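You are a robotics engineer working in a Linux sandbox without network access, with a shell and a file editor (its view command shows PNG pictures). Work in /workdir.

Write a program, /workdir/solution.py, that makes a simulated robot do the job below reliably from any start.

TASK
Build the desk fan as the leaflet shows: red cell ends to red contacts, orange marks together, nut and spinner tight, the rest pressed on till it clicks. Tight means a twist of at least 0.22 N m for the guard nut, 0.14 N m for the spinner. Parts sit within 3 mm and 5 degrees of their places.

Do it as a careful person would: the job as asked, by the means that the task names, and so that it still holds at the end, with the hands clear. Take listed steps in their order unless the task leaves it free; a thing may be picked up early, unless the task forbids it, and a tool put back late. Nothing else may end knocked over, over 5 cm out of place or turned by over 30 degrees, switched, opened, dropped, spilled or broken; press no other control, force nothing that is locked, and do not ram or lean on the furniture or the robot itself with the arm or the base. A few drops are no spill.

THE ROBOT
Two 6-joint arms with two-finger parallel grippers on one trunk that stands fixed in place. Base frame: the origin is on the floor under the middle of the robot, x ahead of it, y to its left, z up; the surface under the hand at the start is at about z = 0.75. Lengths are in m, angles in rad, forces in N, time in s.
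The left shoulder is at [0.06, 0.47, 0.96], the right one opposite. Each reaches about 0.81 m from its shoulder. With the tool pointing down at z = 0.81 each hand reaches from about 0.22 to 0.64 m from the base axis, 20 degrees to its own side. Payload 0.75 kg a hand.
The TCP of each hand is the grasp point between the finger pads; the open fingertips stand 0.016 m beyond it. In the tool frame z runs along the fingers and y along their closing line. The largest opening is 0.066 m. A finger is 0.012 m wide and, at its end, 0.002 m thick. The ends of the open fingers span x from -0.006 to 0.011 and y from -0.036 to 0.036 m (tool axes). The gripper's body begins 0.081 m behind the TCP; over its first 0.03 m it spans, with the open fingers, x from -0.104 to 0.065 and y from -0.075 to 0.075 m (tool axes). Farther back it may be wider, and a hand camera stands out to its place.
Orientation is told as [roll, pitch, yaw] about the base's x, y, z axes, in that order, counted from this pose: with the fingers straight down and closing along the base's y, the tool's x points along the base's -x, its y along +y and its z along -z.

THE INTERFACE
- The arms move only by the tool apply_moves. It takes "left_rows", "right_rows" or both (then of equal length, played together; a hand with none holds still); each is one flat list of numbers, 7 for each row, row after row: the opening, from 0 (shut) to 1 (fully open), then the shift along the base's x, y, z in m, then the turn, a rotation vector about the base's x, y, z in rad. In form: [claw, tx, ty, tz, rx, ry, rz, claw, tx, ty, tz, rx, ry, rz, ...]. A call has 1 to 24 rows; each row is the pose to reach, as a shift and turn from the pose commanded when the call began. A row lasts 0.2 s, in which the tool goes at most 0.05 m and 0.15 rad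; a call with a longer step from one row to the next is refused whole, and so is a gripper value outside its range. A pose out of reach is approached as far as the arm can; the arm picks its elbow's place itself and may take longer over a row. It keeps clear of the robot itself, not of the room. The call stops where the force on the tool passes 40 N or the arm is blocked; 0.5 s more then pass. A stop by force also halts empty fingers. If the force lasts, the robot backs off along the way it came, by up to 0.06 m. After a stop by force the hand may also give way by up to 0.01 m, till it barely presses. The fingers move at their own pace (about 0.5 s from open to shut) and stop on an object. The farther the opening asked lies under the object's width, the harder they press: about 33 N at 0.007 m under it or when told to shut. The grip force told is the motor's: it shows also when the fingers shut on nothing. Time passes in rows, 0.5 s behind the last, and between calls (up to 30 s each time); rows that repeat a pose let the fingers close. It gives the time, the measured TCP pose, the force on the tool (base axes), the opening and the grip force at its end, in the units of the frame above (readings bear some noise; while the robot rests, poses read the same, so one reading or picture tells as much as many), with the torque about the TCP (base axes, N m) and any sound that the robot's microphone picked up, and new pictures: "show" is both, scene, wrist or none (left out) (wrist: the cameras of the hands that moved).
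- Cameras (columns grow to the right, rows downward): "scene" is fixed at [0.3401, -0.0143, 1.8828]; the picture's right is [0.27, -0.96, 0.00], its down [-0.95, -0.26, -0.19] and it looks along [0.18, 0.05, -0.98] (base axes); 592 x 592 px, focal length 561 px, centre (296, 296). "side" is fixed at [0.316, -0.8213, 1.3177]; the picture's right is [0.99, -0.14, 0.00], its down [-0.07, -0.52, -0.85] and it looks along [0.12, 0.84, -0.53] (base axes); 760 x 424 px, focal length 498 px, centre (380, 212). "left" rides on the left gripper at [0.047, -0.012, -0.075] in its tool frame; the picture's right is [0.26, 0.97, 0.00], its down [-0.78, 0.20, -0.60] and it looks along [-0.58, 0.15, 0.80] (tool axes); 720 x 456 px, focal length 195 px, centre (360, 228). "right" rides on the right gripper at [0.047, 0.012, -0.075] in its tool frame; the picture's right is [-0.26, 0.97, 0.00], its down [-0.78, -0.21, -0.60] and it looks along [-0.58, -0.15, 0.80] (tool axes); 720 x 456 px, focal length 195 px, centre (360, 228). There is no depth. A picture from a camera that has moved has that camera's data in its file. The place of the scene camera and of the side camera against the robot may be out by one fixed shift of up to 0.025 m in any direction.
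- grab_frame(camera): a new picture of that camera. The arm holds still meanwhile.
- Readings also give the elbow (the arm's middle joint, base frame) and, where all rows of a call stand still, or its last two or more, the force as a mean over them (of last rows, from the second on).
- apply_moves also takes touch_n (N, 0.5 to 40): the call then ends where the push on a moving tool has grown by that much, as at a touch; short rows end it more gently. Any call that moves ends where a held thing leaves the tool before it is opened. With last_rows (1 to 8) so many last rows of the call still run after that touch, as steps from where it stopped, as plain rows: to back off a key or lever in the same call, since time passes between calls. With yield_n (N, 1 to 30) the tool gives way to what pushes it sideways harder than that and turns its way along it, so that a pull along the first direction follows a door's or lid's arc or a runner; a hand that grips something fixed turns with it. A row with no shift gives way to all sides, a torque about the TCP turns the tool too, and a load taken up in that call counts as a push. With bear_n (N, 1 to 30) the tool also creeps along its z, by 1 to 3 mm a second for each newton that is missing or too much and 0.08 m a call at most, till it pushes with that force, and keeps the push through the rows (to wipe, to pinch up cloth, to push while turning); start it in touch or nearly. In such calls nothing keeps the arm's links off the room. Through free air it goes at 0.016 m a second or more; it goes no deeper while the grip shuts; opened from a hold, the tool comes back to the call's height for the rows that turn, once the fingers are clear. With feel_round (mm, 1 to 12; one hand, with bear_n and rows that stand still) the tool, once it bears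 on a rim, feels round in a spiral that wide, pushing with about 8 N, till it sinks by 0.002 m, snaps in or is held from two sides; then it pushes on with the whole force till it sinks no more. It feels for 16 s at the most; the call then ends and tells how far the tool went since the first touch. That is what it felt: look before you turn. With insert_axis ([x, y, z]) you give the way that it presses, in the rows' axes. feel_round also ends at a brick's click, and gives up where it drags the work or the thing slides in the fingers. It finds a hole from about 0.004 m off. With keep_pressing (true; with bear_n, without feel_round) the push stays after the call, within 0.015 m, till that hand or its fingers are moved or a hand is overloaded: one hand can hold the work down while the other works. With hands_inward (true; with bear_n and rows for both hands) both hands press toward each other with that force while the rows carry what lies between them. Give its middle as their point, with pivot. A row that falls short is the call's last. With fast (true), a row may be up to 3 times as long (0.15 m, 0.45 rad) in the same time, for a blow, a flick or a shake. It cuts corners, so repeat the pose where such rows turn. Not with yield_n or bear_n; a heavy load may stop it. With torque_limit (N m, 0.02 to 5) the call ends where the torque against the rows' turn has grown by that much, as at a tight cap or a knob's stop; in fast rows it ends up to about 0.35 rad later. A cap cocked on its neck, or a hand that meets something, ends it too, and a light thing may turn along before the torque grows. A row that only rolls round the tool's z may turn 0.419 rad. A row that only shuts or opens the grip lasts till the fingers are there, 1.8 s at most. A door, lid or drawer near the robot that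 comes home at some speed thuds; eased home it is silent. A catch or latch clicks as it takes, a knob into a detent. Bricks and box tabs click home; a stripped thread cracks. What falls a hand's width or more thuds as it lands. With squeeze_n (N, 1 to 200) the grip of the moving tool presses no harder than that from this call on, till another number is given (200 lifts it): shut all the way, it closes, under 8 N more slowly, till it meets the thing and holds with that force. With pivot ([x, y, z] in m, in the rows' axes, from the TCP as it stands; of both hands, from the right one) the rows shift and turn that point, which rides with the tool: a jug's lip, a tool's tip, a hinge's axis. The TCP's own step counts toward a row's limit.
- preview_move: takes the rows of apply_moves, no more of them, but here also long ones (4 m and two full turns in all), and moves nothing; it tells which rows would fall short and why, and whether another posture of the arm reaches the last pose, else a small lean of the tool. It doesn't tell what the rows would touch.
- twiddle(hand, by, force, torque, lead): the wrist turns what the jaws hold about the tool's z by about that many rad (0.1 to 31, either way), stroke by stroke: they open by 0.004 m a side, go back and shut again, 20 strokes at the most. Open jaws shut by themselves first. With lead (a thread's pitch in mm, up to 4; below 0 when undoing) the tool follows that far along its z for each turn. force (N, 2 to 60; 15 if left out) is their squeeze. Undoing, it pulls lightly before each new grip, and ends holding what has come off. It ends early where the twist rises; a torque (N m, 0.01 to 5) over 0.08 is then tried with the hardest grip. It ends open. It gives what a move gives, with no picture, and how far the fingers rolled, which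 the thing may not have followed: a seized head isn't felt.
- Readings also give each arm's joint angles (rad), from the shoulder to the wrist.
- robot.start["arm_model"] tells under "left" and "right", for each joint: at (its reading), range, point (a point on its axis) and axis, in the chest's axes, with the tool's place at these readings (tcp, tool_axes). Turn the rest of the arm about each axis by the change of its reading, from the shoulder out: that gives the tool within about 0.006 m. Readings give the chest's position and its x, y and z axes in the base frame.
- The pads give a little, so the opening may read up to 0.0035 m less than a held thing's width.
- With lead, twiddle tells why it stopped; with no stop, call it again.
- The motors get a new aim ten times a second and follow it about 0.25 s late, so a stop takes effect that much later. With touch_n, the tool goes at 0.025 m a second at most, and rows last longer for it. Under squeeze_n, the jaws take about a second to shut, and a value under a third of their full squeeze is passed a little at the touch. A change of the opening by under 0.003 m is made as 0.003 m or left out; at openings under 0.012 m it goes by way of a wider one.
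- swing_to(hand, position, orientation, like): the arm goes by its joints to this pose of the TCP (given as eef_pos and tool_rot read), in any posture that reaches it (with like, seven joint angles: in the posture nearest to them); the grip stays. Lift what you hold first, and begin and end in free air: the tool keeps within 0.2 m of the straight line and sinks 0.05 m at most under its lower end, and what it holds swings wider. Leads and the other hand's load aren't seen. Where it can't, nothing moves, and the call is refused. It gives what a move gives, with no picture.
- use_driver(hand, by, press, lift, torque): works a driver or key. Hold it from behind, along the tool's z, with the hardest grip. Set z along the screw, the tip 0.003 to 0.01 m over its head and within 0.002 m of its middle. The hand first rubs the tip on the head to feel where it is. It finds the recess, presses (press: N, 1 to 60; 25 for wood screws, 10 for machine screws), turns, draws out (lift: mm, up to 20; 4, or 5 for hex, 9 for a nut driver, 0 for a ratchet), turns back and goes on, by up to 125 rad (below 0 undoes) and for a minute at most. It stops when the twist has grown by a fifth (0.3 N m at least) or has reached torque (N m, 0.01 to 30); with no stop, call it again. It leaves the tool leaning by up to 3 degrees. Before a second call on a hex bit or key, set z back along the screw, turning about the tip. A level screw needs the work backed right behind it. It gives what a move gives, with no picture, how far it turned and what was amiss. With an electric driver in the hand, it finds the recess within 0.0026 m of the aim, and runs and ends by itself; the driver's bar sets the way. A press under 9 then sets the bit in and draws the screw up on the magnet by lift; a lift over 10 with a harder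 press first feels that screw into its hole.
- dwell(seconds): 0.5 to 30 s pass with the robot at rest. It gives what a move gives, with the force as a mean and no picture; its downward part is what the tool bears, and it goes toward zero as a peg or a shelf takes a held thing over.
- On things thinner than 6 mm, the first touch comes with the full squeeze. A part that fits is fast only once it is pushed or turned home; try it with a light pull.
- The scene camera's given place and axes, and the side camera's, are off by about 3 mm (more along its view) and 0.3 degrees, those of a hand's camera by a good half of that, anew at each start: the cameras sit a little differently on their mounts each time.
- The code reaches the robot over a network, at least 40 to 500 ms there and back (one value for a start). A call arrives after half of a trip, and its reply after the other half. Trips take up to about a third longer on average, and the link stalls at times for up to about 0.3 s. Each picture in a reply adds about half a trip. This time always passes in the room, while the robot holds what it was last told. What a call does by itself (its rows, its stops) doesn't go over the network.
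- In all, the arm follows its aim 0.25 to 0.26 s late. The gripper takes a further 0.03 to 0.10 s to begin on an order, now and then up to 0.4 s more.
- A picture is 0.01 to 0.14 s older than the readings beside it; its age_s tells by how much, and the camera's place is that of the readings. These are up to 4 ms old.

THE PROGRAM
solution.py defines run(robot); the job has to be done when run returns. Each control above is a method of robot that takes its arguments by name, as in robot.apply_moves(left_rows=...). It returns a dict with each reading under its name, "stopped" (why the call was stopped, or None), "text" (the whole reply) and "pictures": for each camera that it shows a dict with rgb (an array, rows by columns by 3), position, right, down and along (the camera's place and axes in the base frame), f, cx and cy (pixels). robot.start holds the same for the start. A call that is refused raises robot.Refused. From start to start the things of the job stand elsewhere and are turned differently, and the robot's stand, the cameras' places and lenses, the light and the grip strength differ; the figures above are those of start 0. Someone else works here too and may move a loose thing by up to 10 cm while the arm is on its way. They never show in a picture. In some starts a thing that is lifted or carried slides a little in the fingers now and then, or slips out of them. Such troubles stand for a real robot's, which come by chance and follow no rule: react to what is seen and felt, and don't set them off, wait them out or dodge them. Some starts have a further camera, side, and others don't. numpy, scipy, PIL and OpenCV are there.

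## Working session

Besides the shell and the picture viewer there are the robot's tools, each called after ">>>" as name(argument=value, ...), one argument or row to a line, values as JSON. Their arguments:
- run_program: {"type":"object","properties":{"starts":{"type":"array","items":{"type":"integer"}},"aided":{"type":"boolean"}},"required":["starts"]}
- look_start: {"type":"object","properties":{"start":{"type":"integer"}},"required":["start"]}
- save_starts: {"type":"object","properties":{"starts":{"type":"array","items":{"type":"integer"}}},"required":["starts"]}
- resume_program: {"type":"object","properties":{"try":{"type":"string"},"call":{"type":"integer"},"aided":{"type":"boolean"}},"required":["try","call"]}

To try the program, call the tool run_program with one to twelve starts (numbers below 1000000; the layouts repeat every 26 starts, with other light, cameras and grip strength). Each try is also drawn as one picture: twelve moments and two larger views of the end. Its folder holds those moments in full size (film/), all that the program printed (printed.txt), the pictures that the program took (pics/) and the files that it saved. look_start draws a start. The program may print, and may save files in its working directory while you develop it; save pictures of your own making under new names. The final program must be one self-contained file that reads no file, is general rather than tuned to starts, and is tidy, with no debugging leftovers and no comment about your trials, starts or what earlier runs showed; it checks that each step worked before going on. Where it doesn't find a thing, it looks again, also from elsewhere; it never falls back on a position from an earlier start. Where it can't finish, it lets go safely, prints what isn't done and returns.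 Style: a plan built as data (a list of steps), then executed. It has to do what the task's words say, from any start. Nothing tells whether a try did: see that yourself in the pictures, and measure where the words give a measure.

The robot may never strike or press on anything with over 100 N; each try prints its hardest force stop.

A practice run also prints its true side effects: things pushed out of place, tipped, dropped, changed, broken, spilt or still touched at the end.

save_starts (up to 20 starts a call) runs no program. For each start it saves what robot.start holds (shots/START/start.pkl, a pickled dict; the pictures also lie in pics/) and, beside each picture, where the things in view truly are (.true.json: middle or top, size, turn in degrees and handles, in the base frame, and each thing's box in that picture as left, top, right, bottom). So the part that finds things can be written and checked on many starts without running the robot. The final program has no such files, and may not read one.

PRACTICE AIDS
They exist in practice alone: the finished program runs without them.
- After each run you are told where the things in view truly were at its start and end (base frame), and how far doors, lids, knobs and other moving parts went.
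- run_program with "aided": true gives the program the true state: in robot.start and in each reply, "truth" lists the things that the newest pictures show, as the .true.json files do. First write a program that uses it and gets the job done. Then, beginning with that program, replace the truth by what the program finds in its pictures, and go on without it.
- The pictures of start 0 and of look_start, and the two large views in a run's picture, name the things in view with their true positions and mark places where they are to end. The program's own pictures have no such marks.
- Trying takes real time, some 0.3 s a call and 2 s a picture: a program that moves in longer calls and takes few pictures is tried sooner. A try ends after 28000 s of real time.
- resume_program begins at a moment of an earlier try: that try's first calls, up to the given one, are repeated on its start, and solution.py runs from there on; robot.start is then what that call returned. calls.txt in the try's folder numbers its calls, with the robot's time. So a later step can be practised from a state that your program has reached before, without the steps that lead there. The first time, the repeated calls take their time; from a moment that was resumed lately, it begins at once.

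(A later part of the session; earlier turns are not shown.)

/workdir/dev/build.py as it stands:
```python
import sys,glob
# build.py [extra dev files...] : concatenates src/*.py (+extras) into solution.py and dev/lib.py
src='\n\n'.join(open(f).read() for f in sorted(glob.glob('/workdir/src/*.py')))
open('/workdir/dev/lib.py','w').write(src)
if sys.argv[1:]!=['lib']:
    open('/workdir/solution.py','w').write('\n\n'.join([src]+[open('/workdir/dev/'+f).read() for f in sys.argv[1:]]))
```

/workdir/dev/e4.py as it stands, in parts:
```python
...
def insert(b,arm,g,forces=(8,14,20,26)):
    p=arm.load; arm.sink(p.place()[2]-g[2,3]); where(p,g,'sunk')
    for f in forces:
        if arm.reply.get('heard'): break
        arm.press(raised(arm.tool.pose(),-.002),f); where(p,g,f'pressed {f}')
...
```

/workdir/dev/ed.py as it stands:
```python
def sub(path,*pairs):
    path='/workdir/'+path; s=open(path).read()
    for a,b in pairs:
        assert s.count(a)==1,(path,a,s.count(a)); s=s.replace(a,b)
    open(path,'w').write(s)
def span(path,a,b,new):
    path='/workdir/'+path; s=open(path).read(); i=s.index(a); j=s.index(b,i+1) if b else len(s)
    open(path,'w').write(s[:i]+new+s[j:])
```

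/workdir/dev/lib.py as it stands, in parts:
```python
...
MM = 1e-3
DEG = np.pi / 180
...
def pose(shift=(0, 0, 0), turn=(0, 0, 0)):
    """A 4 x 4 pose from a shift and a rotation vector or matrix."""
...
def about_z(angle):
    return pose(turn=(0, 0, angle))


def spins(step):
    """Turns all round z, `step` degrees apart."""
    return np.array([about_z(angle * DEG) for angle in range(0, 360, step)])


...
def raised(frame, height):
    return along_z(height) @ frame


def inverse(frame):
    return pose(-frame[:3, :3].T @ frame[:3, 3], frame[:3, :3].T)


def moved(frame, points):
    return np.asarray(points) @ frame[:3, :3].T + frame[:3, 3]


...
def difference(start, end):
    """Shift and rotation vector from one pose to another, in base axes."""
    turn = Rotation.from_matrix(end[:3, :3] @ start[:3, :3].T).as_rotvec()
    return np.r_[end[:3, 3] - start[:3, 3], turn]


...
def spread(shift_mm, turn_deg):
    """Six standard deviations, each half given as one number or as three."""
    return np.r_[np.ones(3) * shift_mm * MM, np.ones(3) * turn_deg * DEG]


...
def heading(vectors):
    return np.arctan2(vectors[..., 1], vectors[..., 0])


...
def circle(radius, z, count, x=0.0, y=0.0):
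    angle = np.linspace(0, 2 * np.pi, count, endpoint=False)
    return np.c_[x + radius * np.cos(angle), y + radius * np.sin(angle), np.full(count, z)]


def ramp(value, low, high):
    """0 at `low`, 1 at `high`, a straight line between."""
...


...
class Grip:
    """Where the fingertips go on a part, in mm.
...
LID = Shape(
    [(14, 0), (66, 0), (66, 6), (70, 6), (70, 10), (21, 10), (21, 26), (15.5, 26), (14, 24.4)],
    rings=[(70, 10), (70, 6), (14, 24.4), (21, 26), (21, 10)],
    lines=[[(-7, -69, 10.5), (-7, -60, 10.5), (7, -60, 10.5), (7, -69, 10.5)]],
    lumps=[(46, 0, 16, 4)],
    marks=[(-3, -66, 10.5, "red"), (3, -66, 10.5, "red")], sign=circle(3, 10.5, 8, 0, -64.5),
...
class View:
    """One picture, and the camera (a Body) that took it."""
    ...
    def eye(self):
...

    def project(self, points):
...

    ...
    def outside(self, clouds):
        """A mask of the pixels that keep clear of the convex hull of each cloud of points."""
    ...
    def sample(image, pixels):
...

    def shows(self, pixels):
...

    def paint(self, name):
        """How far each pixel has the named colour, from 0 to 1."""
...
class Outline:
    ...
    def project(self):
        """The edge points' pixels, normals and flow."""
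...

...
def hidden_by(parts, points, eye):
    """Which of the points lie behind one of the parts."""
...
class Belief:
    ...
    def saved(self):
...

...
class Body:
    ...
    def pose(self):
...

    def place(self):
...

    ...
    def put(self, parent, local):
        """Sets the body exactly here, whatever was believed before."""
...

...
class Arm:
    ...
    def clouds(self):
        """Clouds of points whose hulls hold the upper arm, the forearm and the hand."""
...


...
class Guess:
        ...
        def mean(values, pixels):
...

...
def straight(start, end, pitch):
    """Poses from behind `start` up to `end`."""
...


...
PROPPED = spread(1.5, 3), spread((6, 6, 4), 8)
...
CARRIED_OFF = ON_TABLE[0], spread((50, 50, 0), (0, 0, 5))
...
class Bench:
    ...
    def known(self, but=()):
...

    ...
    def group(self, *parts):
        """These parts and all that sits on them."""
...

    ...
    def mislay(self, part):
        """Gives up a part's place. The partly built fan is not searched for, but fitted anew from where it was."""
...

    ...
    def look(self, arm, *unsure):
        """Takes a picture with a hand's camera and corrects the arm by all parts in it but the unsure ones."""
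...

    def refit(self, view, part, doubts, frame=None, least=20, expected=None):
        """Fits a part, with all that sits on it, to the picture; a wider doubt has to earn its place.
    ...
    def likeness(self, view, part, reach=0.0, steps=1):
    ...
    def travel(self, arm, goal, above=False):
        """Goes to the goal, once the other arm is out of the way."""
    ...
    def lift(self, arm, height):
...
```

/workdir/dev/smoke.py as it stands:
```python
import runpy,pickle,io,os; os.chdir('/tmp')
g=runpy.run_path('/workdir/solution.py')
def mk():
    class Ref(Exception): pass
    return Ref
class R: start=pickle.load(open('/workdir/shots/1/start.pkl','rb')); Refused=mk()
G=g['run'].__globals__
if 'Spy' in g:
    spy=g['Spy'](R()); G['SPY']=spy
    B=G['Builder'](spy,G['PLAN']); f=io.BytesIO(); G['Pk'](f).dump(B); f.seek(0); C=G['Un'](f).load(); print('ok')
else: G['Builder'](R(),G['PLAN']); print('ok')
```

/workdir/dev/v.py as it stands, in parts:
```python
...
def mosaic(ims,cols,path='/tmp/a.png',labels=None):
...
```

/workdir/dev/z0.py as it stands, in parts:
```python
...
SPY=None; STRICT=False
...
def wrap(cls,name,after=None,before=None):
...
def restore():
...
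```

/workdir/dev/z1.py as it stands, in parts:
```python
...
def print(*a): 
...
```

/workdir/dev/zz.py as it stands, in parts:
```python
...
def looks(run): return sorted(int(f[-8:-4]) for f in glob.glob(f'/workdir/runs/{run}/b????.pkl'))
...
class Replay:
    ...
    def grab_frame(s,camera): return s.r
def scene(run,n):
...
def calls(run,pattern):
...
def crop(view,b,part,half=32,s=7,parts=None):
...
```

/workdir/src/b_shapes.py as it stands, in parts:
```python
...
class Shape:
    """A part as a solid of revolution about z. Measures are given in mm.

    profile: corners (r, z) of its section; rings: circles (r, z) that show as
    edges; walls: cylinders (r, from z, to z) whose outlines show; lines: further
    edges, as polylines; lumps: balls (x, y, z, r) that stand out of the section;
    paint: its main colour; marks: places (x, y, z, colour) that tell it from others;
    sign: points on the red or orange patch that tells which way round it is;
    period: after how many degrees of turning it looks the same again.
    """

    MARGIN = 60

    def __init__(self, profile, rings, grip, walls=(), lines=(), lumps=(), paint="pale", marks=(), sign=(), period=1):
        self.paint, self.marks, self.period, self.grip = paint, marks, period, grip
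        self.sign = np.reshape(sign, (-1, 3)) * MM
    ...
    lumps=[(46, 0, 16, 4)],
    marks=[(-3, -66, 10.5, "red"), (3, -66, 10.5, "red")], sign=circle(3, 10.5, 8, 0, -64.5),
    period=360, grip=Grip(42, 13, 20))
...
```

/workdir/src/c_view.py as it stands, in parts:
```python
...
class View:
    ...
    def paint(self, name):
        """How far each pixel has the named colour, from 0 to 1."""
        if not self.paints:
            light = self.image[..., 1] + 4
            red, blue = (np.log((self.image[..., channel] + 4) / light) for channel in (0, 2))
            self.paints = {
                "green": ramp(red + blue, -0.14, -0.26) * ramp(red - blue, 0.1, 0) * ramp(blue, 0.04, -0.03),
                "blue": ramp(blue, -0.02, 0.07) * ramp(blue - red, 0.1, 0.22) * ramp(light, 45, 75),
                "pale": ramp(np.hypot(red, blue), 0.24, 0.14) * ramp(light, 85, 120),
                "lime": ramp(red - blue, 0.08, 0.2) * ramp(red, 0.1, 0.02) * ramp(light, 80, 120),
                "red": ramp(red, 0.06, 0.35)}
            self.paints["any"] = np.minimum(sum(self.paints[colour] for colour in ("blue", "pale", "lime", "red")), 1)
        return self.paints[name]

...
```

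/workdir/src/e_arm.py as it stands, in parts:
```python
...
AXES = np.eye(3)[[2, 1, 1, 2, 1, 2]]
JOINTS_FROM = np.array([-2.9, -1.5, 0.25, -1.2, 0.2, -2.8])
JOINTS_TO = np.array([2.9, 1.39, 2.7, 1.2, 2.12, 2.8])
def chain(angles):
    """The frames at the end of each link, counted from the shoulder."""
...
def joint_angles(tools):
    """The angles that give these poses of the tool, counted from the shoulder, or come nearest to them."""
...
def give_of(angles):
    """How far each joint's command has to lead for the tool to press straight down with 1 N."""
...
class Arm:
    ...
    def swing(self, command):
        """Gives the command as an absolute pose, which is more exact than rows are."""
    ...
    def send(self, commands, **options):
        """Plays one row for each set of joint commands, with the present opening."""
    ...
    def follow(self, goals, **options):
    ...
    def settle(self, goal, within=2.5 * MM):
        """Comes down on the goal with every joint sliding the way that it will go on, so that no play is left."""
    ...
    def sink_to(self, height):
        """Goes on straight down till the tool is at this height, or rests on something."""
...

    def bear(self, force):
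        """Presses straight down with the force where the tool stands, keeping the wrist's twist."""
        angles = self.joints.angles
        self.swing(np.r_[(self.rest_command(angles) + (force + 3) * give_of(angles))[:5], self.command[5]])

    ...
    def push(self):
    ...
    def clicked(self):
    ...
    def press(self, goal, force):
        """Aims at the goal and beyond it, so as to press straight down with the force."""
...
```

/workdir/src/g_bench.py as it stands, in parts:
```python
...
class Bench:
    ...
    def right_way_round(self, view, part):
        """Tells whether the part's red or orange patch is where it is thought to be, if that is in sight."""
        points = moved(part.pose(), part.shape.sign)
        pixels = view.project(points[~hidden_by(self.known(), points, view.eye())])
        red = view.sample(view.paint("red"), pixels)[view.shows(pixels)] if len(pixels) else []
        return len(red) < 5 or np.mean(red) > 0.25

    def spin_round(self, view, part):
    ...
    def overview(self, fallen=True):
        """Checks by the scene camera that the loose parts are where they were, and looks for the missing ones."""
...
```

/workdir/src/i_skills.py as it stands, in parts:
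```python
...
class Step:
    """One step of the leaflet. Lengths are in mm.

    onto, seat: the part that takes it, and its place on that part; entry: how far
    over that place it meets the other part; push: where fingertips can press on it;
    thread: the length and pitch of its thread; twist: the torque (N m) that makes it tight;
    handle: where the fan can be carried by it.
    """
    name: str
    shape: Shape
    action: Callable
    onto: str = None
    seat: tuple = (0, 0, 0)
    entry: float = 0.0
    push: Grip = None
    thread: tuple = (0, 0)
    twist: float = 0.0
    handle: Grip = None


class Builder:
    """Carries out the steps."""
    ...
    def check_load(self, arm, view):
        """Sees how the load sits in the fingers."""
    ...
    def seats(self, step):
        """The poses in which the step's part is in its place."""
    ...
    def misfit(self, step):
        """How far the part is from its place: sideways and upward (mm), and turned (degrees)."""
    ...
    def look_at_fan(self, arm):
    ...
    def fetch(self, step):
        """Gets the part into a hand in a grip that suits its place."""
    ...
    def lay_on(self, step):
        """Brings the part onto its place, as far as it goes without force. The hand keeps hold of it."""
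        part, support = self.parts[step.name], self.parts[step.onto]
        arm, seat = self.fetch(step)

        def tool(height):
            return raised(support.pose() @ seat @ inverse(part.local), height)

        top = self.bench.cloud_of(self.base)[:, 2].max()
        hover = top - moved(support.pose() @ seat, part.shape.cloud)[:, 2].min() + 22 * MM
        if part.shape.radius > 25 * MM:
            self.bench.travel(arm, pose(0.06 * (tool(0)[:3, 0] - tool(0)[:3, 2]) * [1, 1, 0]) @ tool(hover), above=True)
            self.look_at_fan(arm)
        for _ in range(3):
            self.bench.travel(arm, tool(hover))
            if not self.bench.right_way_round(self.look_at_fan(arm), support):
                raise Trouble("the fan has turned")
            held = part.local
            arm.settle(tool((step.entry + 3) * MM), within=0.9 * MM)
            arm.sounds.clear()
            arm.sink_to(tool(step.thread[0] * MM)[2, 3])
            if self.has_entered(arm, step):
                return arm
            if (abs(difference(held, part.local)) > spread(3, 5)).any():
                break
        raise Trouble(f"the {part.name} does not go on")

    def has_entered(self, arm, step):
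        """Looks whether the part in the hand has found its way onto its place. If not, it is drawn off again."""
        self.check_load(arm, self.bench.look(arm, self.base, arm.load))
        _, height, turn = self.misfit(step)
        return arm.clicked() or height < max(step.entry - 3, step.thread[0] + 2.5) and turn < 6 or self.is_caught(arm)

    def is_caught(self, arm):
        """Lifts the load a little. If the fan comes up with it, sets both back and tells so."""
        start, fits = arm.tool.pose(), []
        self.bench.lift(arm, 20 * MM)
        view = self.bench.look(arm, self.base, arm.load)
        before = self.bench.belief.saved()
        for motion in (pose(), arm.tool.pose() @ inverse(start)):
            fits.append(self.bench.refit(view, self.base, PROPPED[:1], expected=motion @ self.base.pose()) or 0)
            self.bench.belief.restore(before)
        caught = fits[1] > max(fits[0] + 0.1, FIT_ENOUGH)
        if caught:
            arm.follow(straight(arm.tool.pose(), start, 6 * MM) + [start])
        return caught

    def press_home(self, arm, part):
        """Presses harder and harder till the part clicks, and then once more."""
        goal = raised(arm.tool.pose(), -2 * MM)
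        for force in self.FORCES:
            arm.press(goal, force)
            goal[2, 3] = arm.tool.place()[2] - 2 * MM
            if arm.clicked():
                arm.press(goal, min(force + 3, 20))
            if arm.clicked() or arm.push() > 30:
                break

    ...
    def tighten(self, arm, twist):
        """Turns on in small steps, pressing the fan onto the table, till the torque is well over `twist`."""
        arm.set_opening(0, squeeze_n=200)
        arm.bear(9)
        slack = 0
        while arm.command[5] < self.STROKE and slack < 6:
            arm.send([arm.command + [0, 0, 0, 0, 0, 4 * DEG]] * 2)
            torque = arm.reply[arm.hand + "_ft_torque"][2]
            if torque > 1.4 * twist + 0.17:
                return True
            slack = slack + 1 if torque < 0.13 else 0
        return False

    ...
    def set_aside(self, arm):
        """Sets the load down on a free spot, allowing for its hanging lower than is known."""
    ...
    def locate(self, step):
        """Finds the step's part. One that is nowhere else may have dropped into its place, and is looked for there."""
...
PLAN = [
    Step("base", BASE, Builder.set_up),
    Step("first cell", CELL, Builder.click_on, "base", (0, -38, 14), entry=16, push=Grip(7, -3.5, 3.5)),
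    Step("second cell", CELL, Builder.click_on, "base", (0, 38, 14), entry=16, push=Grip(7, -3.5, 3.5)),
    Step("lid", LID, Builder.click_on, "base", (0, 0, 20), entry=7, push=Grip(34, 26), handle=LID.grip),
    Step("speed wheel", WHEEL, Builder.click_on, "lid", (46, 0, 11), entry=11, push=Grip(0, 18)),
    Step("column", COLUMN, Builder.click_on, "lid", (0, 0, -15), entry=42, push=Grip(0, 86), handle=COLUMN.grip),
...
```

```bash
cd /workdir && python - <<'E'
import sys; sys.path.insert(0,'dev')
from ed import *
sub('src/e_arm.py',
("""    def bear(self, force):""","""    def stir_down(self, height):
        \"\"\"Goes down with a light push only, stirring if the load rests on a rim. Tells whether it got to this height.\"\"\"
        aim = raised(chain(self.command)[-1], height - 2 * MM - self.tool.place()[2])
        self.swing(joint_angles(aim))
        if self.tool.place()[2] > height:
            shifts = [*circle(3 * MM, 0, 6), *circle(4.5 * MM, 0, 8), (0, 0, 0)]
            self.send([joint_angles(pose(shift) @ aim) + 2 * give_of(self.command) for shift in shifts] + [self.command])
        return self.tool.place()[2] < height

    def bear(self, force):"""))
sub('src/i_skills.py',
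("""    handle: where the fan can be carried by it.
""","""    handle: where the fan can be carried by it; snug: whether its place has to be felt for.
"""),
("""    handle: Grip = None

""","""    handle: Grip = None
    snug: bool = False

"""),
("""            arm.settle(tool((step.entry + 3) * MM), within=0.9 * MM)
            arm.sounds.clear()
            arm.sink_to(tool(step.thread[0] * MM)[2, 3])
""","""            self.lower(arm, step, tool(0))
"""),
("""    def has_entered(self, arm, step):""","""    def lower(self, arm, step, tool):
        \"\"\"Lowers the load toward its place, where the tool has this pose. A snug part is also tried round about.\"\"\"
        arm.sounds.clear()
        for shift in [(0, 0, 0), *circle(2.2 * MM, 0, 5)]:
            arm.settle(pose(shift) @ raised(tool, (step.entry + 3) * MM), within=0.9 * MM)
            if not step.snug or arm.stir_down(tool[2, 3] + (step.entry - 4) * MM):
                arm.sink_to(tool[2, 3] + step.thread[0] * MM)
                break

    def has_entered(self, arm, step):"""),
("entry=11, push=Grip(0, 18)),","entry=11, push=Grip(0, 18), snug=True),"))
E
cat > dev/z3.py <<'E'
# ---- wheel insertion trials
def trial(s,step):
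    part,support=s.parts[step.name],s.parts[step.onto]
    arm=None; H=[]
    wrap(Arm,'stir_down',lambda r,c,a,h:H.append('%.1f(%.0f)'%(s.misfit(step)[1],a.push())))
    for k,(dx,dy) in enumerate([(0,0),(0,0),(1.5,0),(-1.5,0),(0,1.5),(0,-1.5),(2.5,0),(-2.5,0),(0,2.5),(0,-2.5),(1,1),(-1,-1),(0,0)]):
        if arm is None: arm,seat=s.fetch(step); held=part.local
        def tool(h): return pose((dx*MM,dy*MM,h*MM))@support.pose()@seat@inverse(part.local)
        s.bench.travel(arm,tool(37)); s.look_at_fan(arm); H.clear()
        s.lower(arm,step,tool(0))
        if k==12: s.press_home(arm,part); arm.press(raised(arm.tool.pose(),-2*MM),20)
        s.check_load(arm,s.bench.look(arm,s.base,part))
        print(dx,dy,*H,np.array(s.misfit(step)),arm.sounds)
        if s.is_caught(arm): print('caught'); raise SystemError
        print('   ',arm.sounds) if len(arm.sounds)>1 else 0
        if (abs(difference(held,part.local))>spread(3,5)).any():
            s.set_aside(arm); s.bench.mislay(part); s.locate(step); arm=None
    raise SystemError
object.__setattr__(PLAN[4],'action',trial)
E
python dev/build.py z0.py z3.py; python dev/smoke.py; grep -h "heard" runs/047_start168/log.txt | cut -c1-250 | head -12
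```

```text
ok
```

>>> resume_program(
  try="045_start165",
  call=240,
  aided=true,
)

```text
start 165: the program ran to its end; ended at 773 s after 291 calls; force stops 4, the hardest at 59 N; side effects: none; picture: runs/048_start165/film.png
truly, at the start (base frame, m): desk fan base middle [0.514, 0.0, 0.763], turned -90.0 degrees; deep guard middle [0.648, 0.176, 0.772], turned -88.0 degrees; propeller middle [0.572, -0.428, 0.761], turned 117.0 degrees; battery cell middle [0.321, 0.018, 0.759], turned 111.0 degrees; battery cell middle [0.366, 0.257, 0.759], turned -1.0 degrees; base lid middle [0.589, 0.387, 0.763], turned 7.0 degrees; speed wheel middle [0.52, 0.116, 0.759], turned 155.0 degrees; column middle [0.304, 0.172, 0.793], turned 81.0 degrees; motor pod middle [0.288, -0.112, 0.8], turned -124.0 degrees; guard nut middle [0.418, -0.311, 0.758], turned -28.0 degrees; spinner middle [0.488, -0.131, 0.758], turned 1.0 degrees; domed guard middle [0.604, -0.167, 0.771], turned -94.0 degrees; hub cap middle [0.56, 0.532, 0.759], turned 149.0 degrees; cell rest middle [0.463, 0.14, 0.754], turned -90.0 degrees; cell rest middle [0.463, 0.245, 0.754], turned -90.0 degrees
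truly, at the end (base frame, m): desk fan base middle [0.375, -0.389, 0.763], turned 162.0 degrees; deep guard middle [0.648, 0.176, 0.772], turned -88.0 degrees; propeller middle [0.572, -0.428, 0.761], turned 117.0 degrees; battery cell middle [0.387, -0.354, 0.764], turned 161.0 degrees; battery cell middle [0.363, -0.426, 0.764], turned 161.0 degrees; base lid middle [0.375, -0.389, 0.783], turned 162.0 degrees; speed wheel middle [0.331, -0.376, 0.79], turned 129.0 degrees; column middle [0.304, 0.172, 0.793], turned 81.0 degrees; motor pod middle [0.336, -0.199, 0.8], turned -126.0 degrees; guard nut middle [0.419, -0.31, 0.758], turned -28.0 degrees; spinner middle [0.488, -0.131, 0.758], turned 1.0 degrees; domed guard middle [0.604, -0.167, 0.771], turned -94.0 degrees; hub cap middle [0.56, 0.532, 0.759], turned 149.0 degrees
restored /workdir/runs/045_start165/ck_374.90_0.3055_0.0648.pkl speed wheel 0.0005000000000000143
0 0 5.9(5) [ 0.3 -0.1  0.3] []
0 0 0.2(3) [ 2.1 -0.1  0.8] []
1.5 0 1.5(4) [1.7 0.7 2.7] []
-1.5 0 -0.0(2) [ 4.1 -0.4  1.3] []
0 1.5 -0.2(4) [ 3.9 -0.5  0.9] []
0 -1.5 8.0(6) 7.1(11) 4.6(7) [ 3.5  6.1 16.8] []
2.5 0 5.3(10) [1.4 5.  1.4] []
-2.5 0 4.9(3) [12.9 18.5  1.5] []
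0 2.5 5.3(7) [ 2.4  5.8 19.2] []
0 -2.5 5.8(4) [2.2 0.3 0.2] []
1 1 5.1(7) [ 2.6  5.6 16.8] []
-1 -1 5.6(4) [ 2.1 -0.2  0.2] []
0 0 5.9(5) [ 2.3 -1.8  0.4] ['snap']
Not done: speed wheel, column, motor pod, deep guard, guard nut, propeller, spinner, domed guard, hub cap
060, in carry_out
    step.action(self, step)
    ~~~~~~~~~~~^^^^^^^^^^^^
  File "solution.py", line 2279, in trial
    raise SystemError
SystemError

calls 531 sim 773.0 wall 561 cpu 36
```

```bash
cd /workdir && grep -n "refit wheel" runs/048_start165/log.txt | grep "@" | cut -c1-140; python - <<'E'
import re
L=open('/workdir/runs/048_start165/log.txt').read().split('\n')
idx=[i for i,l in enumerate(L) if '@' in l and 'refit wheel' in l]
for i in idx[:5]:
    print('-----')
    for l in L[i-9:i+1]: print(re.sub(r' +',' ',re.sub(r't=\S+|\[\d+\.\ds\]|g=\S+','',l)).replace(', ',',')[:150])
E
grep -B3 -A3 "refit base" runs/048_start165/log.txt | tail -12 | cut -c1-200
```

```text
175:  @ 330 refit wheel 0.74 45 [-0.7  3.7  2.  17.   3.2 -0.2] vs truth [ 4.  -0.9  3.5]
255:  @ 372 refit wheel 0.6 42 [-0.3 -0.7 -0.  -4.5  2.2  0.1] vs truth [ 4.3 -1.6  2.4]
272:  @ 383 refit wheel 0.74 59 [ 6.4 11.  14.5 -1.1  1.3  0. ] vs truth [12.7 10.3 16.1]
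339:  @ 421 refit wheel 0.72 43 [ -1.   -3.4   1.2 -18.2   6.2   0.4] vs truth [ 4.6 -3.7  4.4]
428:  @ 468 refit wheel 0.65 43 [ -0.4  -3.    1.1 -16.9   2.    0.3] vs truth [ 4.7 -4.2  4.2]
-----
324 swing_to -> p=[272.0,-50.3,824.8] F=[0.2,-1.1,3.7] Mz=-0.04 w=20.5 
325 swing_to -> p=[272.6,-46.9,815.7] F=[0.6,-1.6,4.3] Mz=-0.07 w=20.5 
 # settled [ 0.6 0.2 -0.1 -0.1 0.2 0. ]
326 swing_to -> p=[272.6,-48.6,810.6] F=[0.3,-2.1,6.9] Mz=-0.06 w=20.5 
327 l=(16,[0.0,0.0,0.0,0.0,0.0,0.0,0.0]) -> p=[269.9,-48.2,806.4] F=[2.2,-6.3,7.2] Mz=-0.05 w=20.5 
328 swing_to -> p=[270.0,-48.3,806.3] F=[0.6,-2.5,13.8] Mz=-0.05 w=20.5 
329 swing_to -> p=[270.1,-48.6,806.2] F=[-0.8,1.0,17.0] Mz=-0.02 w=20.3 
330 grab_frame camera=left -> 
 # tool moved [-0.5 -0.3 -0.3 -0.1 0. 0.2]
 @ 330 refit wheel 0.74 45 [-0.7 3.7 2. 17. 3.2 -0.2] vs truth [ 4. -0.9 3.5]
-----
369 r=(2,[0.0,2.4,7.3,47.9,2.0,-1.0,-0.1]) -> p=[265.1,-46.7,823.7] F=[0.7,0.7,-8.1] Mz=-0.06 w=20.5 
370 grab_frame camera=right -> 
 # tool moved [0.4 0.5 0.1 0. 0. 0. ]
 # refit base 0.92 195 [-1.8 -3.7 0.2 -0.2 0. -0.3] vs truth [ 4.5 -0.2 0.8]
 @ 370 refit base 0.44 176 [-0.5 -3.2 23.6 4.5 -5.8 1.1] vs truth [ 5.8 0.3 24.2]
 # look 370 base:22 lid:15 wheel:45 pod:64 spinner:65 dome:70 cap:50
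371 r=(4,[0.0,-7.0,-3.6,7.5,0.8,-0.9,0.2]) -> p=[261.7,-47.1,835.3] F=[6.1,14.0,-4.4] Mz=-0.06 w=20.5 
372 grab_frame camera=right -> 
 # tool moved [ 0.2 0.8 0.2 0. 0. -0. ]
 @ 372 refit wheel 0.6 42 [-0.3 -0.7 -0. -4.5 2.2 0.1] vs truth [ 4.3 -1.6 2.4]
-----
377 swing_to -> p=[256.9,-49.0,820.0] F=[0.4,1.1,4.1] Mz=-0.07 w=20.5 
378 swing_to -> p=[258.0,-52.0,811.0] F=[1.7,2.5,5.0] Mz=-0.06 w=20.5 
 # settled [ 0.2 0.3 -0.9 0.1 -0.1 0.2]
379 swing_to -> p=[258.6,-52.1,808.6] F=[-1.6,-1.4,15.5] Mz=-0.14 w=20.5 
380 r=(16,[0.0,0.0,0.0,0.0,0.0,0.0,0.0]) -> p=[260.6,-54.2,802.8] F=[-2.0,-6.2,3.3] Mz=-0.04 w=20.0 
381 swing_to -> p=[260.7,-54.1,802.7] F=[-2.2,-6.5,13.8] Mz=-0.06 w=20.0 
382 swing_to -> p=[261.2,-53.9,802.2] F=[-3.3,-9.1,21.7] Mz=-0.11 w=20.0 
383 grab_frame camera=right -> 
 # tool moved [ 0.3 1. -0.3 0.1 0. 0.1]
 @ 383 refit wheel 0.74 59 [ 6.4 11. 14.5 -1.1 1.3 0. ] vs truth [12.7 10.3 16.1]
-----
415 swing_to -> p=[258.2,-49.7,820.4] F=[0.1,2.0,5.2] Mz=0.07 w=20.5 
416 swing_to -> p=[258.7,-52.8,810.5] F=[-2.0,-3.7,2.5] Mz=0.1 w=20.5 
 # settled [ 0.4 -0.3 -1.8 -0.1 0.1 -0.1]
417 swing_to -> p=[259.4,-53.0,809.1] F=[-2.6,-3.7,13.6] Mz=0.03 w=20.5 
418 r=(16,[0.0,0.0,0.0,0.0,0.0,0.0,0.0]) -> p=[259.6,-55.0,803.7] F=[0.8,0.0,6.6] Mz=-0.07 w=20.5 
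419 swing_to -> p=[259.8,-54.9,803.6] F=[-4.2,-7.9,14.8] Mz=-0.08 w=20.5 
420 swing_to -> p=[260.0,-54.4,803.1] F=[-3.6,-11.6,22.9] Mz=-0.09 w=20.5 
421 grab_frame camera=right -> 
 # tool moved [ 0.6 0.6 -0.1 0. 0.1 0. ]
 @ 421 refit wheel 0.72 43 [ -1. -3.4 1.2 -18.2 6.2 0.4] vs truth [ 4.6 -3.7 4.4]
-----
462 swing_to -> p=[254.1,-55.1,820.7] F=[0.4,2.1,5.0] Mz=-0.09 w=21.0 
463 swing_to -> p=[255.5,-58.8,813.1] F=[0.9,1.8,4.5] Mz=-0.11 w=21.0 
 # settled [ 0.2 0.1 0. -0.1 -0.1 0.1]
464 swing_to -> p=[255.6,-59.0,809.4] F=[-0.8,-1.1,15.2] Mz=-0.07 w=21.0 
465 r=(16,[0.0,0.0,0.0,0.0,0.0,0.0,0.0]) -> p=[256.1,-59.4,804.2] F=[-4.8,-8.9,6.6] Mz=0.03 w=21.0 
466 swing_to -> p=[256.2,-59.3,804.1] F=[-4.9,-11.2,14.4] Mz=-0.03 w=21.0 
467 swing_to -> p=[256.5,-59.1,803.9] F=[-3.0,-5.5,24.4] Mz=-0.05 w=21.0 
468 grab_frame camera=right -> 
 # tool moved [ 0.1 0.8 -0.3 0. 0.1 0.1]
 @ 468 refit wheel 0.65 43 [ -0.4 -3. 1.1 -16.9 2. 0.3] vs truth [ 4.7 -4.2 4.2]
  @ 507 hover err [ 0.3  0.8 -1.7] [(1, -137.0)]
  # look 507 base:91 lid:87 wheel:72 column:56 spinner:63 dome:74
508 t=737.5 swing_to  -> p=[255.0, -57.1, 829.6] F=[1.7, 2.1, 4.4] Mz=-0.07 w=21.0 g=33.4  [1.6s]
--
517 t=747.7  r=(3,[0.0,8.7,21.5,60.2,5.0,-2.3,0.0]) -> p=[253.2, -65.2, 810.2] F=[0.9, 2.4, -12.6] Mz=0.08 w=20.5 g=33.2  [2.8s]
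518 t=747.7 grab_frame camera=right ->  [1.0s]
  #   tool moved [ 0.4  0.7 -0.1  0.   0.2 -0. ]
  @ 518 refit base 0.81 209 [-1.7 -5.4  7.3 -6.7  1.2  1.4] vs truth [ 4.9 -2.2 10.9]
  @ 518 refit base 0.82 207 [-2.3 -5.6  8.2 -6.8  1.3  1.4] vs truth [ 4.3 -2.4 11.9]
  # look 518 base:43 lid:36 wheel:31 column:57 deep:46 spinner:40
519 t=749.3  r=(3,[0.0,0.0,0.0,0.0,0.0,0.0,0.0]) -> p=[253.3, -64.8, 810.8] F=[0.5, 3.5, -11.3] Mz=0.03 w=20.5 g=33.0  [2.2s]
520 t=750.7  r=(4,[0.0,-2.8,-2.5,33.5,-0.7,0.3,-0.0]) -> p=[251.3, -66.3, 845.6] F=[1.3, 1.8, -12.1] Mz=0.0 w=20.5 g=33.3  [2.6s]
```

```bash
cd /workdir && python - <<'E'
import sys; sys.path.insert(0,'dev')
from ed import *
span('src/e_arm.py',"    def stir_down(","    def bear(",'''    def feel_down(self, height):
        """Goes on down with a light push only. Tells whether the tool got below this height."""
        self.swing(joint_angles(raised(chain(self.command)[-1], height - self.tool.place()[2])))
        if self.tool.place()[2] > height + MM:
            self.swing(self.command + 3 * give_of(self.command))
        return self.tool.place()[2] < height + MM

''')
sub('src/e_arm.py',("got below this height","got to this height"))
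sub('src/i_skills.py',("arm.stir_down(tool[2, 3] + (step.entry - 4) * MM)","arm.feel_down(tool[2, 3] + (step.entry - 5) * MM)"),("circle(2.2 * MM, 0, 5)","circle(1.5 * MM, 0, 5)"),
("turn < 6 or self.is_caught(arm)","turn < 6 or self.is_caught(arm, step)"),
("""        return arm.clicked() or height < max(step.entry - 3, step.thread[0] + 2.5) and turn < 6 or self.is_caught(arm, step)
""","""        entered = height < max(step.entry - 3, step.thread[0] + 2.5) and turn < 6
        return arm.clicked() or entered or self.is_caught(arm, step)
"""))
span('src/i_skills.py',"    def is_caught(","    def press_home(",'''    def is_caught(self, arm, step):
        """Lifts the load a little. If the fan comes up with it, sets both back and tells so."""
        start, seat, outcomes = arm.tool.pose(), self.seats(step)[0], [(0.4, False)]
        self.bench.lift(arm, 20 * MM)
        view = self.bench.look(arm, self.base, arm.load)
        before = self.bench.belief.saved()
        for motion in (pose(), arm.tool.pose() @ inverse(start)):
            fit = self.bench.refit(view, self.base, PROPPED[:1], expected=motion @ self.base.pose())
            outcomes.append((fit or 0, self.seats(step)[0, 2, 3] > seat[2, 3] + 7 * MM))
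            self.bench.belief.restore(before)
        _, caught = max(outcomes)
        if caught:
            arm.follow(straight(arm.tool.pose(), start, 6 * MM) + [start])
        return caught

''')
sub('dev/z3.py',("stir_down","feel_down"),("s.is_caught(arm)","s.is_caught(arm,step)"),("(2.5,0),(-2.5,0),(0,2.5),(0,-2.5)","(2,0),(-2,0),(0,2),(0,-2)"))
E
python dev/build.py z0.py z3.py; python dev/smoke.py
```

```text
ok
```

>>> resume_program(
  try="045_start165",
  call=240,
  aided=true,
)

```text
start 165: the program ran to its end; ended at 777 s after 406 calls; force stops 0; side effects: none; picture: runs/049_start165/film.png
truly, at the start (base frame, m): desk fan base middle [0.514, 0.0, 0.763], turned -90.0 degrees; deep guard middle [0.648, 0.176, 0.772], turned -88.0 degrees; propeller middle [0.572, -0.428, 0.761], turned 117.0 degrees; battery cell middle [0.321, 0.018, 0.759], turned 111.0 degrees; battery cell middle [0.366, 0.257, 0.759], turned -1.0 degrees; base lid middle [0.589, 0.387, 0.763], turned 7.0 degrees; speed wheel middle [0.52, 0.116, 0.759], turned 155.0 degrees; column middle [0.304, 0.172, 0.793], turned 81.0 degrees; motor pod middle [0.288, -0.112, 0.8], turned -124.0 degrees; guard nut middle [0.418, -0.311, 0.758], turned -28.0 degrees; spinner middle [0.488, -0.131, 0.758], turned 1.0 degrees; domed guard middle [0.604, -0.167, 0.771], turned -94.0 degrees; hub cap middle [0.56, 0.532, 0.759], turned 149.0 degrees; cell rest middle [0.463, 0.14, 0.754], turned -90.0 degrees; cell rest middle [0.463, 0.245, 0.754], turned -90.0 degrees
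truly, at the end (base frame, m): desk fan base middle [0.304, -0.005, 0.763], turned -139.0 degrees; deep guard middle [0.648, 0.176, 0.772], turned -88.0 degrees; propeller middle [0.572, -0.428, 0.761], turned 117.0 degrees; base lid middle [0.304, -0.005, 0.783], turned -138.0 degrees; speed wheel middle [0.271, -0.036, 0.79], turned 103.0 degrees; column middle [0.304, 0.172, 0.793], turned 81.0 degrees; motor pod middle [0.336, -0.197, 0.8], turned -127.0 degrees; guard nut middle [0.418, -0.311, 0.758], turned -28.0 degrees; spinner middle [0.488, -0.131, 0.758], turned 1.0 degrees; domed guard middle [0.604, -0.167, 0.771], turned -94.0 degrees; hub cap middle [0.56, 0.532, 0.759], turned 149.0 degrees
restored /workdir/runs/048_start165/ck_374.90_0.3051_0.0649.pkl speed wheel 0.0
0 0 6.0(4) [0.1 0.2 0.3] []
0 0 6.0(4) [ 0.6 -0.5  0.1] []
1.5 0 8.8(12) 10.1(14) 8.1(8) 0.1(6) [ 3.6 -0.4  1.6] []
-1.5 0 8.1(15) 9.2(13) 4.9(5) [ 2.2 -0.2  1. ] []
0 1.5 0.1(4) [ 5.1 -0.   1.1] []
0 -1.5 10.0(12) 10.1(13) 9.7(13) 8.5(13) 9.9(12) 9.8(14) [2.7 9.6 2.5] []
2 0 11.0(13) 10.7(14) 10.8(13) 10.4(14) 10.9(13) 10.8(16) [ 3.7 10.3  0.4] []
-2 0 8.6(12) 10.0(16) 0.1(4) [ 5.  -0.2  0.8] []
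0 2 10.0(15) 10.2(15) 10.2(15) 8.4(14) 8.9(15) 9.9(14) [0.3 9.7 0.1] []
0 -2 9.9(12) 9.7(12) 9.3(15) 9.5(14) 9.8(15) 9.9(14) [4.  9.4 1.3] []
1 1 9.9(13) 9.9(14) 9.9(12) 1.8(4) [ 4.8 -0.5  0.4] []
-1 -1 9.9(15) 9.8(13) 9.6(15) 9.7(13) 9.6(13) 9.6(14) [2.9 9.6 1.2] []
0 0 2.4(6) [ 1.6 -2.2  0.2] ['snap']
caught
Not done: speed wheel, column, motor pod, deep guard, guard nut, propeller, spinner, domed guard, hub cap
n trial
    if s.is_caught(arm,step): print('caught'); raise SystemError
                                               ^^^^^^^^^^^^^^^^^
SystemError

calls 646 sim 776.6 wall 591 cpu 26
```

```bash
cd /workdir && python - <<'E'
import sys; sys.path.insert(0,'dev')
from ed import *
span('src/e_arm.py',"    def feel_down(","    def bear(",'''    def feel_down(self, height):
        """Goes on down with a light push only, twisting to and fro if held up. Tells whether it got to this height."""
        self.swing(joint_angles(raised(chain(self.command)[-1], height - self.tool.place()[2])))
        if self.tool.place()[2] > height + MM:
            pushing = self.command + 2 * give_of(self.command)
            self.send([pushing + roll * ROLL for roll in (0, 8, 16, 8, 0, -8, -16, -8, 0, 0)])
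        return self.tool.place()[2] < height + MM

''')
sub('src/e_arm.py',("JOINTS_FROM =","ROLL = np.eye(6)[5] * DEG\nJOINTS_FROM ="))
sub('src/i_skills.py',("arm.command + [0, 0, 0, 0, 0, 4 * DEG]","arm.command + 4 * ROLL"))
E
python dev/build.py z0.py z3.py; python dev/smoke.py
```

```text
ok
```

>>> resume_program(
  try="045_start165",
  call=240,
  aided=true,
)

```text
start 165: the program ran to its end; ended at 485 s after 104 calls; force stops 0; side effects: none; picture: runs/050_start165/film.png
truly, at the start (base frame, m): desk fan base middle [0.514, 0.0, 0.763], turned -90.0 degrees; deep guard middle [0.648, 0.176, 0.772], turned -88.0 degrees; propeller middle [0.572, -0.428, 0.761], turned 117.0 degrees; battery cell middle [0.321, 0.018, 0.759], turned 111.0 degrees; battery cell middle [0.366, 0.257, 0.759], turned -1.0 degrees; base lid middle [0.589, 0.387, 0.763], turned 7.0 degrees; speed wheel middle [0.52, 0.116, 0.759], turned 155.0 degrees; column middle [0.304, 0.172, 0.793], turned 81.0 degrees; motor pod middle [0.288, -0.112, 0.8], turned -124.0 degrees; guard nut middle [0.418, -0.311, 0.758], turned -28.0 degrees; spinner middle [0.488, -0.131, 0.758], turned 1.0 degrees; domed guard middle [0.604, -0.167, 0.771], turned -94.0 degrees; hub cap middle [0.56, 0.532, 0.759], turned 149.0 degrees; cell rest middle [0.463, 0.14, 0.754], turned -90.0 degrees; cell rest middle [0.463, 0.245, 0.754], turned -90.0 degrees
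truly, at the end (base frame, m): desk fan base middle [0.305, -0.008, 0.763], turned -135.0 degrees; deep guard middle [0.648, 0.176, 0.772], turned -88.0 degrees; propeller middle [0.572, -0.428, 0.761], turned 117.0 degrees; base lid middle [0.305, -0.008, 0.783], turned -135.0 degrees; speed wheel middle [0.274, -0.042, 0.791], turned 114.0 degrees; column middle [0.304, 0.172, 0.793], turned 81.0 degrees; motor pod middle [0.336, -0.197, 0.8], turned -127.0 degrees; guard nut middle [0.418, -0.311, 0.758], turned -28.0 degrees; spinner middle [0.488, -0.131, 0.758], turned 1.0 degrees; domed guard middle [0.604, -0.167, 0.771], turned -94.0 degrees; hub cap middle [0.56, 0.532, 0.759], turned 149.0 degrees
restored /workdir/runs/049_start165/ck_374.90_0.3051_0.0649.pkl speed wheel 0.0
0 0 6.7(4) [ 0.4 -0.1  0.3] []
0 0 5.3(4) [0.3 0.5 0.1] []
1.5 0 0.2(3) [2.3 0.1 1. ] []
-1.5 0 1.3(3) [3.6 0.5 1.4] []
0 1.5 2.6(3) [4.3 0.6 0.9] []
0 -1.5 10.0(13) 9.9(11) 10.0(12) 3.0(4) [3.4 1.9 3.8] []
caught
Not done: speed wheel, column, motor pod, deep guard, guard nut, propeller, spinner, domed guard, hub cap
n trial
    if s.is_caught(arm,step): print('caught'); raise SystemError
                                               ^^^^^^^^^^^^^^^^^
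SystemError

calls 344 sim 485.1 wall 185 cpu 5
```

```bash
cd /workdir/dev && cat > t30.py <<'E'
from zz import *
import os
R=[];C=[]
for d in sorted(glob.glob('/workdir/runs/04[45]_*')):
    run=os.path.basename(d); end=(calls(run,'== motor pod') or [150])[0]
    for k in looks(run):
        if k>end: break
        try: b,arm=scene(run,k)
        except Exception as e: continue
        lid=b.parts['lid']
        if not lid.known: continue
        if arm: view=b.look(arm)
        else: view=View(b.robot.grab_frame(camera='scene')['pictures']['scene'],b.camera); view.open*=view.outside(c for a in b.arms for c in a.clouds())
        for part,spin,out in((lid,0,R),(lid,40,C),(lid,180,C)):
            pts=moved(lid.pose()@about_z(spin*DEG),LID.sign); px=view.project(pts); ok=view.shows(px)&~hidden_by(b.known(),pts,view.eye())
            if ok.sum()<5: continue
            c=view.sample(view.image,px[ok])+4
            out.append((np.log(c[:,0]/c[:,2]).mean(),np.log(c[:,0]/c[:,1]).mean(),view.sample(view.paint('red'),px[ok]).mean(),*c.mean(0),int(run[-3:]),k,arm is None))
R=np.array(R);C=np.array(C); np.set_printoptions(precision=2)
print(len(R),len(C)); print(R[np.argsort(R[:,2])[:22]]); print(C[np.argsort(-C[:,0])[:8]])
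E
python t30.py
```

```text
642 1291
[[  0.03  -0.01   0.   246.35 248.32 239.16 130.    23.     0.  ]
 [ -0.03  -0.06   0.   189.3  199.99 195.99 131.   150.     0.  ]
 [  0.05   0.01   0.   216.27 214.27 205.71 156.    25.     0.  ]
 [  0.    -0.     0.   255.18 255.65 255.08 165.   335.     1.  ]
 [ -0.06  -0.03   0.   234.28 242.56 248.79 165.   337.     0.  ]
 [ -0.03  -0.02   0.   252.   258.33 258.38 165.   339.     0.  ]
 [ -0.03  -0.03   0.   250.88 258.25 258.34 165.   365.     0.  ]
 [  0.05   0.01   0.   251.81 249.17 238.53 130.    80.     0.  ]
 [  0.09  -0.01   0.   215.8  218.3  197.76 169.    24.     0.  ]
 [  0.1   -0.     0.   256.96 257.3  232.26 166.   179.     0.  ]
 [  0.23   0.01   0.   252.16 249.9  199.76 166.    93.     0.  ]
 [  0.12   0.02   0.   158.75 155.81 140.15 166.    49.     0.  ]
 [ -0.    -0.     0.   258.72 258.78 258.76 165.   406.     0.  ]
 [ -0.    -0.     0.   251.69 252.4  252.28 165.   399.     0.  ]
 [  0.    -0.     0.   258.81 258.94 258.77 165.   393.     0.  ]
 [  0.24   0.01   0.   254.46 252.6  200.88 166.     7.     0.  ]
 [ -0.    -0.     0.   258.83 258.86 258.88 165.   312.     0.  ]
 [ -0.02  -0.02   0.   253.48 258.59 258.56 165.   329.     0.  ]
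 [ -0.    -0.     0.   254.88 255.51 254.89 165.   334.     1.  ]
 [ -0.    -0.     0.   255.46 256.71 256.37 165.   274.     1.  ]
 [  0.    -0.     0.   255.18 255.79 255.17 165.   309.     1.  ]
 [  0.01   0.     0.   252.52 251.77 249.41 165.   301.     0.  ]]
[[  0.13   0.07   0.06 249.4  233.01 218.8  173.   106.     1.  ]
 [  0.13   0.07   0.04 256.66 240.09 225.44 173.    50.     1.  ]
 [  0.13   0.07   0.06 250.52 234.12 220.41 173.   150.     1.  ]
 [  0.13   0.06   0.03 256.37 240.44 225.83 173.   150.     1.  ]
 [  0.13   0.07   0.06 249.67 233.16 219.85 173.    79.     1.  ]
 [  0.12   0.07   0.04 256.85 240.51 226.94 173.   106.     1.  ]
 [  0.12   0.06   0.04 250.55 235.92 221.4  173.    50.     1.  ]
 [  0.12   0.06   0.04 250.42 235.93 221.37 173.    27.     1.  ]]
```

```bash
cd /workdir/dev && cat >> t30.py <<'E'
R=R[R[:,6]!=165]; R=R[np.argsort(R[:,2])[:18]]; print(R[:,[0,1,2,6,7]]); ims=[];lab=[]
for r in R:
    run=os.path.basename(glob.glob('/workdir/runs/04[45]_start%d'%r[6])[0]); b,arm=scene(run,int(r[7])); lid=b.parts['lid']
    view=b.look(arm) if arm else View(b.robot.grab_frame(camera='scene')['pictures']['scene'],b.camera)
    px=view.project(moved(lid.pose(),LID.sign)); c=np.round(px.mean(0)).astype(int); h=20;s=5
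    im=np.pad(view.image,((99,99),(99,99),(0,0)))[c[1]-h+99:c[1]+h+99,c[0]-h+99:c[0]+h+99]; im=cv2.resize(np.clip(im,0,255).astype(np.uint8),None,fx=s,fy=s,interpolation=cv2.INTER_CUBIC)
    for q in (px-c+h+.5)*s-.5: cv2.circle(im,tuple(np.round(q*8).astype(int)),8,(255,0,255),-1,cv2.LINE_AA,3)
    ims.append(im); lab.append('%d %d'%(r[6],r[7]))
mosaic(ims,6,labels=lab)
E
python t30.py | tail -18
```

```text
[[  0.05   0.01   0.   156.    25.  ]
 [ -0.03  -0.06   0.   131.   150.  ]
 [  0.12   0.02   0.   166.    49.  ]
 [  0.24   0.01   0.   166.     7.  ]
 [  0.1   -0.     0.   166.   179.  ]
 [  0.03  -0.01   0.   130.    23.  ]
 [  0.23   0.01   0.   166.    93.  ]
 [  0.05   0.01   0.   130.    80.  ]
 [  0.09  -0.01   0.   169.    24.  ]
 [  0.17   0.05   0.02 166.    24.  ]
 [  0.19   0.05   0.02 174.    23.  ]
 [  0.15   0.05   0.03 130.    60.  ]
 [  0.24   0.07   0.04 158.    99.  ]
 [  0.2    0.07   0.07 174.    40.  ]
 [  0.14   0.06   0.07 162.    25.  ]
 [  0.16   0.09   0.11 149.    25.  ]
 [  0.48   0.1    0.14 169.   259.  ]
 [  0.24   0.1    0.15 174.   117.  ]]
```

View /tmp/a.png

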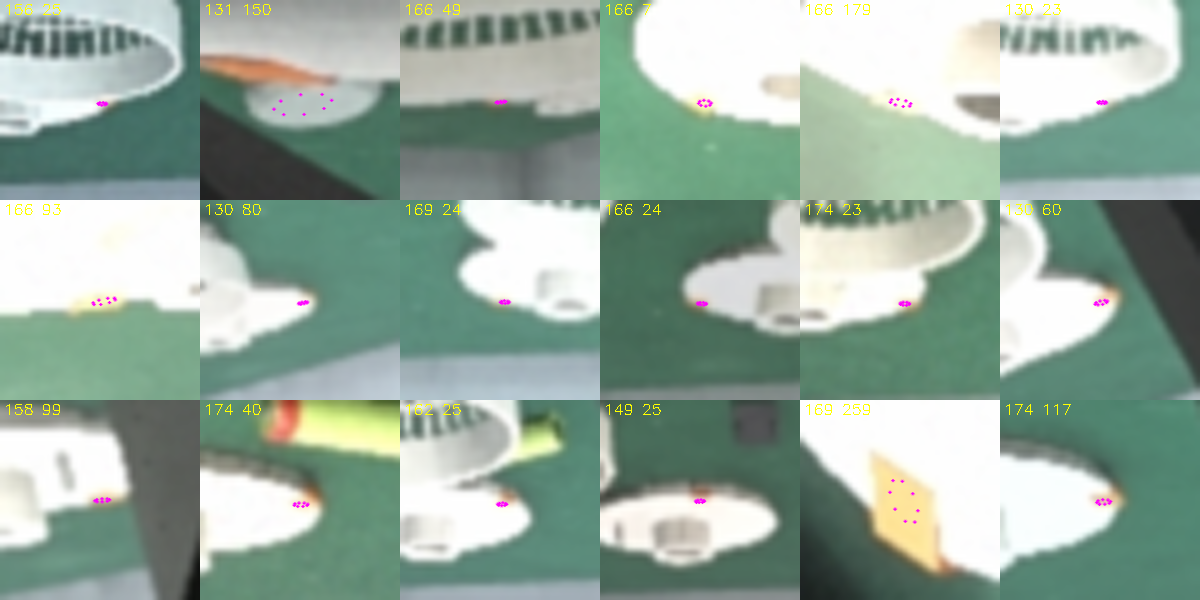

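```bash
cd /workdir && python - <<'E'
import sys; sys.path.insert(0,'dev')
from ed import *
sub('src/c_view.py',('''                "red": ramp(red, 0.06, 0.35)}''','''                "orange": ramp(red - blue, 0.13, 0.24) * ramp(red, -0.04, 0),
                "red": ramp(red, 0.06, 0.35)}'''))
sub('src/b_shapes.py',('marks=[(-3, -66, 10.5, "red"), (3, -66, 10.5, "red")]','marks=[(-3, -66, 10.5, "orange"), (3, -66, 10.5, "orange")]'),
("sign: points on the red or orange patch that tells which way round it is;","sign: points on a patch of the first mark's colour that tells which way round it is;"))
sub('src/g_bench.py',('''        red = view.sample(view.paint("red"), pixels)[view.shows(pixels)] if len(pixels) else []
        return len(red) < 5 or np.mean(red) > 0.25
''','''        pixels = pixels[view.shows(pixels)] if len(pixels) else []
        return len(pixels) < 5 or view.sample(view.paint(part.shape.marks[0][-1]), pixels).mean() > 0.25
'''))
E
python dev/build.py z0.py; python dev/smoke.py; cd dev; ls *.py | tr '\n' ' '; cat > t31.py <<'E'
from zz import *
import time
b,_=scene('045_start165',273); solution.SPY.tell=print
t=time.time(); b.overview(); print(time.time()-t); p=b.parts['base']; print(p.place(),heading(p.pose()[:3,0])/DEG,b.right_way_round(View(b.robot.r['pictures']['scene'],b.camera),b.parts['lid']))
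b,_=scene('045_start170',157)
t=time.time(); b.overview(); print(time.time()-t); p=b.parts['second cell']; print(p.known,p.place()*1e3,heading(p.pose()[:3,2])/DEG)
E
python t31.py; grep -l "shots" *.py
```

```text
ok
build.py e1.py e2.py e3.py e4.py e5.py e6.py ed.py errs.py fits.py g0.py ins.py kin.py lib.py rz.py sh1.py slides.py smoke.py t1.py t10.py t11.py t12.py t13.py t14.py t15.py t16.py t17.py t18.py t19.py t2.py t20.py t21.py t22.py t23.py t24.py t25.py t26.py t27.py t28.py t29.py t3.py t30.py t4.py t5.py t6.py t7.py t8.py t9.py truth.py v.py x0.py z0.py z1.py z2.py z3.py zz.py 3.2974960803985596
[0.4 0.1 0.8] 122.47828883191276 False
2.1989870071411133
True [219.3 245.4 759. ] 58.82446807994769
kin.py
smoke.py
t11.py
t19.py
t20.py
t5.py
t9.py
truth.py
```

```bash
cd /workdir/dev; cat > t31.py <<'E'
from zz import *
b,_=scene('045_start165',273)
p=b.parts['base']; view=View(b.robot.r['pictures']['scene'],b.camera)
b.refit(view,p,CARRIED_OFF); f0=p.pose()
for f in f0@spins(12):
    p.put(None,f); print('%.0f'%(heading(f[:3,0])/DEG),[round(float(b.likeness(view,o)),2) for o in b.group(p)],end='; ')
mosaic([crop(view,b,p,45,7,parts=b.group(p))],1)
E
python t31.py
```

```text
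-129 [0.0, 0.0, 0.0, 0.79]; -117 [0.0, 0.0, 0.0, 0.79]; -105 [0.0, 0.0, 0.0, 0.79]; -93 [0.0, 0.0, 0.0, 0.79]; -81 [0.0, 0.0, 0.0, 0.89]; -69 [0.0, 0.0, 0.0, 0.89]; -57 [0.0, 0.0, 0.0, 0.79]; -45 [0.0, 0.0, 0.0, 0.79]; -33 [0.0, 0.0, 0.0, 0.79]; -21 [0.0, 0.0, 0.0, 0.79]; -9 [0.0, 0.0, 0.0, 0.79]; 3 [0.0, 0.0, 0.0, 0.79]; 15 [0.78, 0.0, 0.0, 0.79]; 27 [0.77, 0.0, 0.0, 0.79]; 39 [0.79, 0.0, 0.0, 0.79]; 51 [0.78, 0.0, 0.0, 0.79]; 63 [0.77, 0.0, 0.0, 0.79]; 75 [0.78, 0.0, 0.0, 0.79]; 87 [0.78, 0.0, 0.0, 0.79]; 99 [0.8, 0.0, 0.0, 0.79]; 111 [0.79, 0.0, 0.0, 0.79]; 123 [0.8, 0.0, 0.0, 0.79]; 135 [0.0, 0.0, 0.0, 0.79]; 147 [0.0, 0.0, 0.0, 0.79]; 159 [0.0, 0.0, 0.0, 0.79]; 171 [0.79, 0.0, 0.0, 0.79]; -177 [0.0, 0.0, 0.0, 0.79]; -165 [0.78, 0.0, 0.0, 0.79]; -153 [0.0, 0.0, 0.0, 0.79]; -141 [0.0, 0.0, 0.0, 0.79]; 
```

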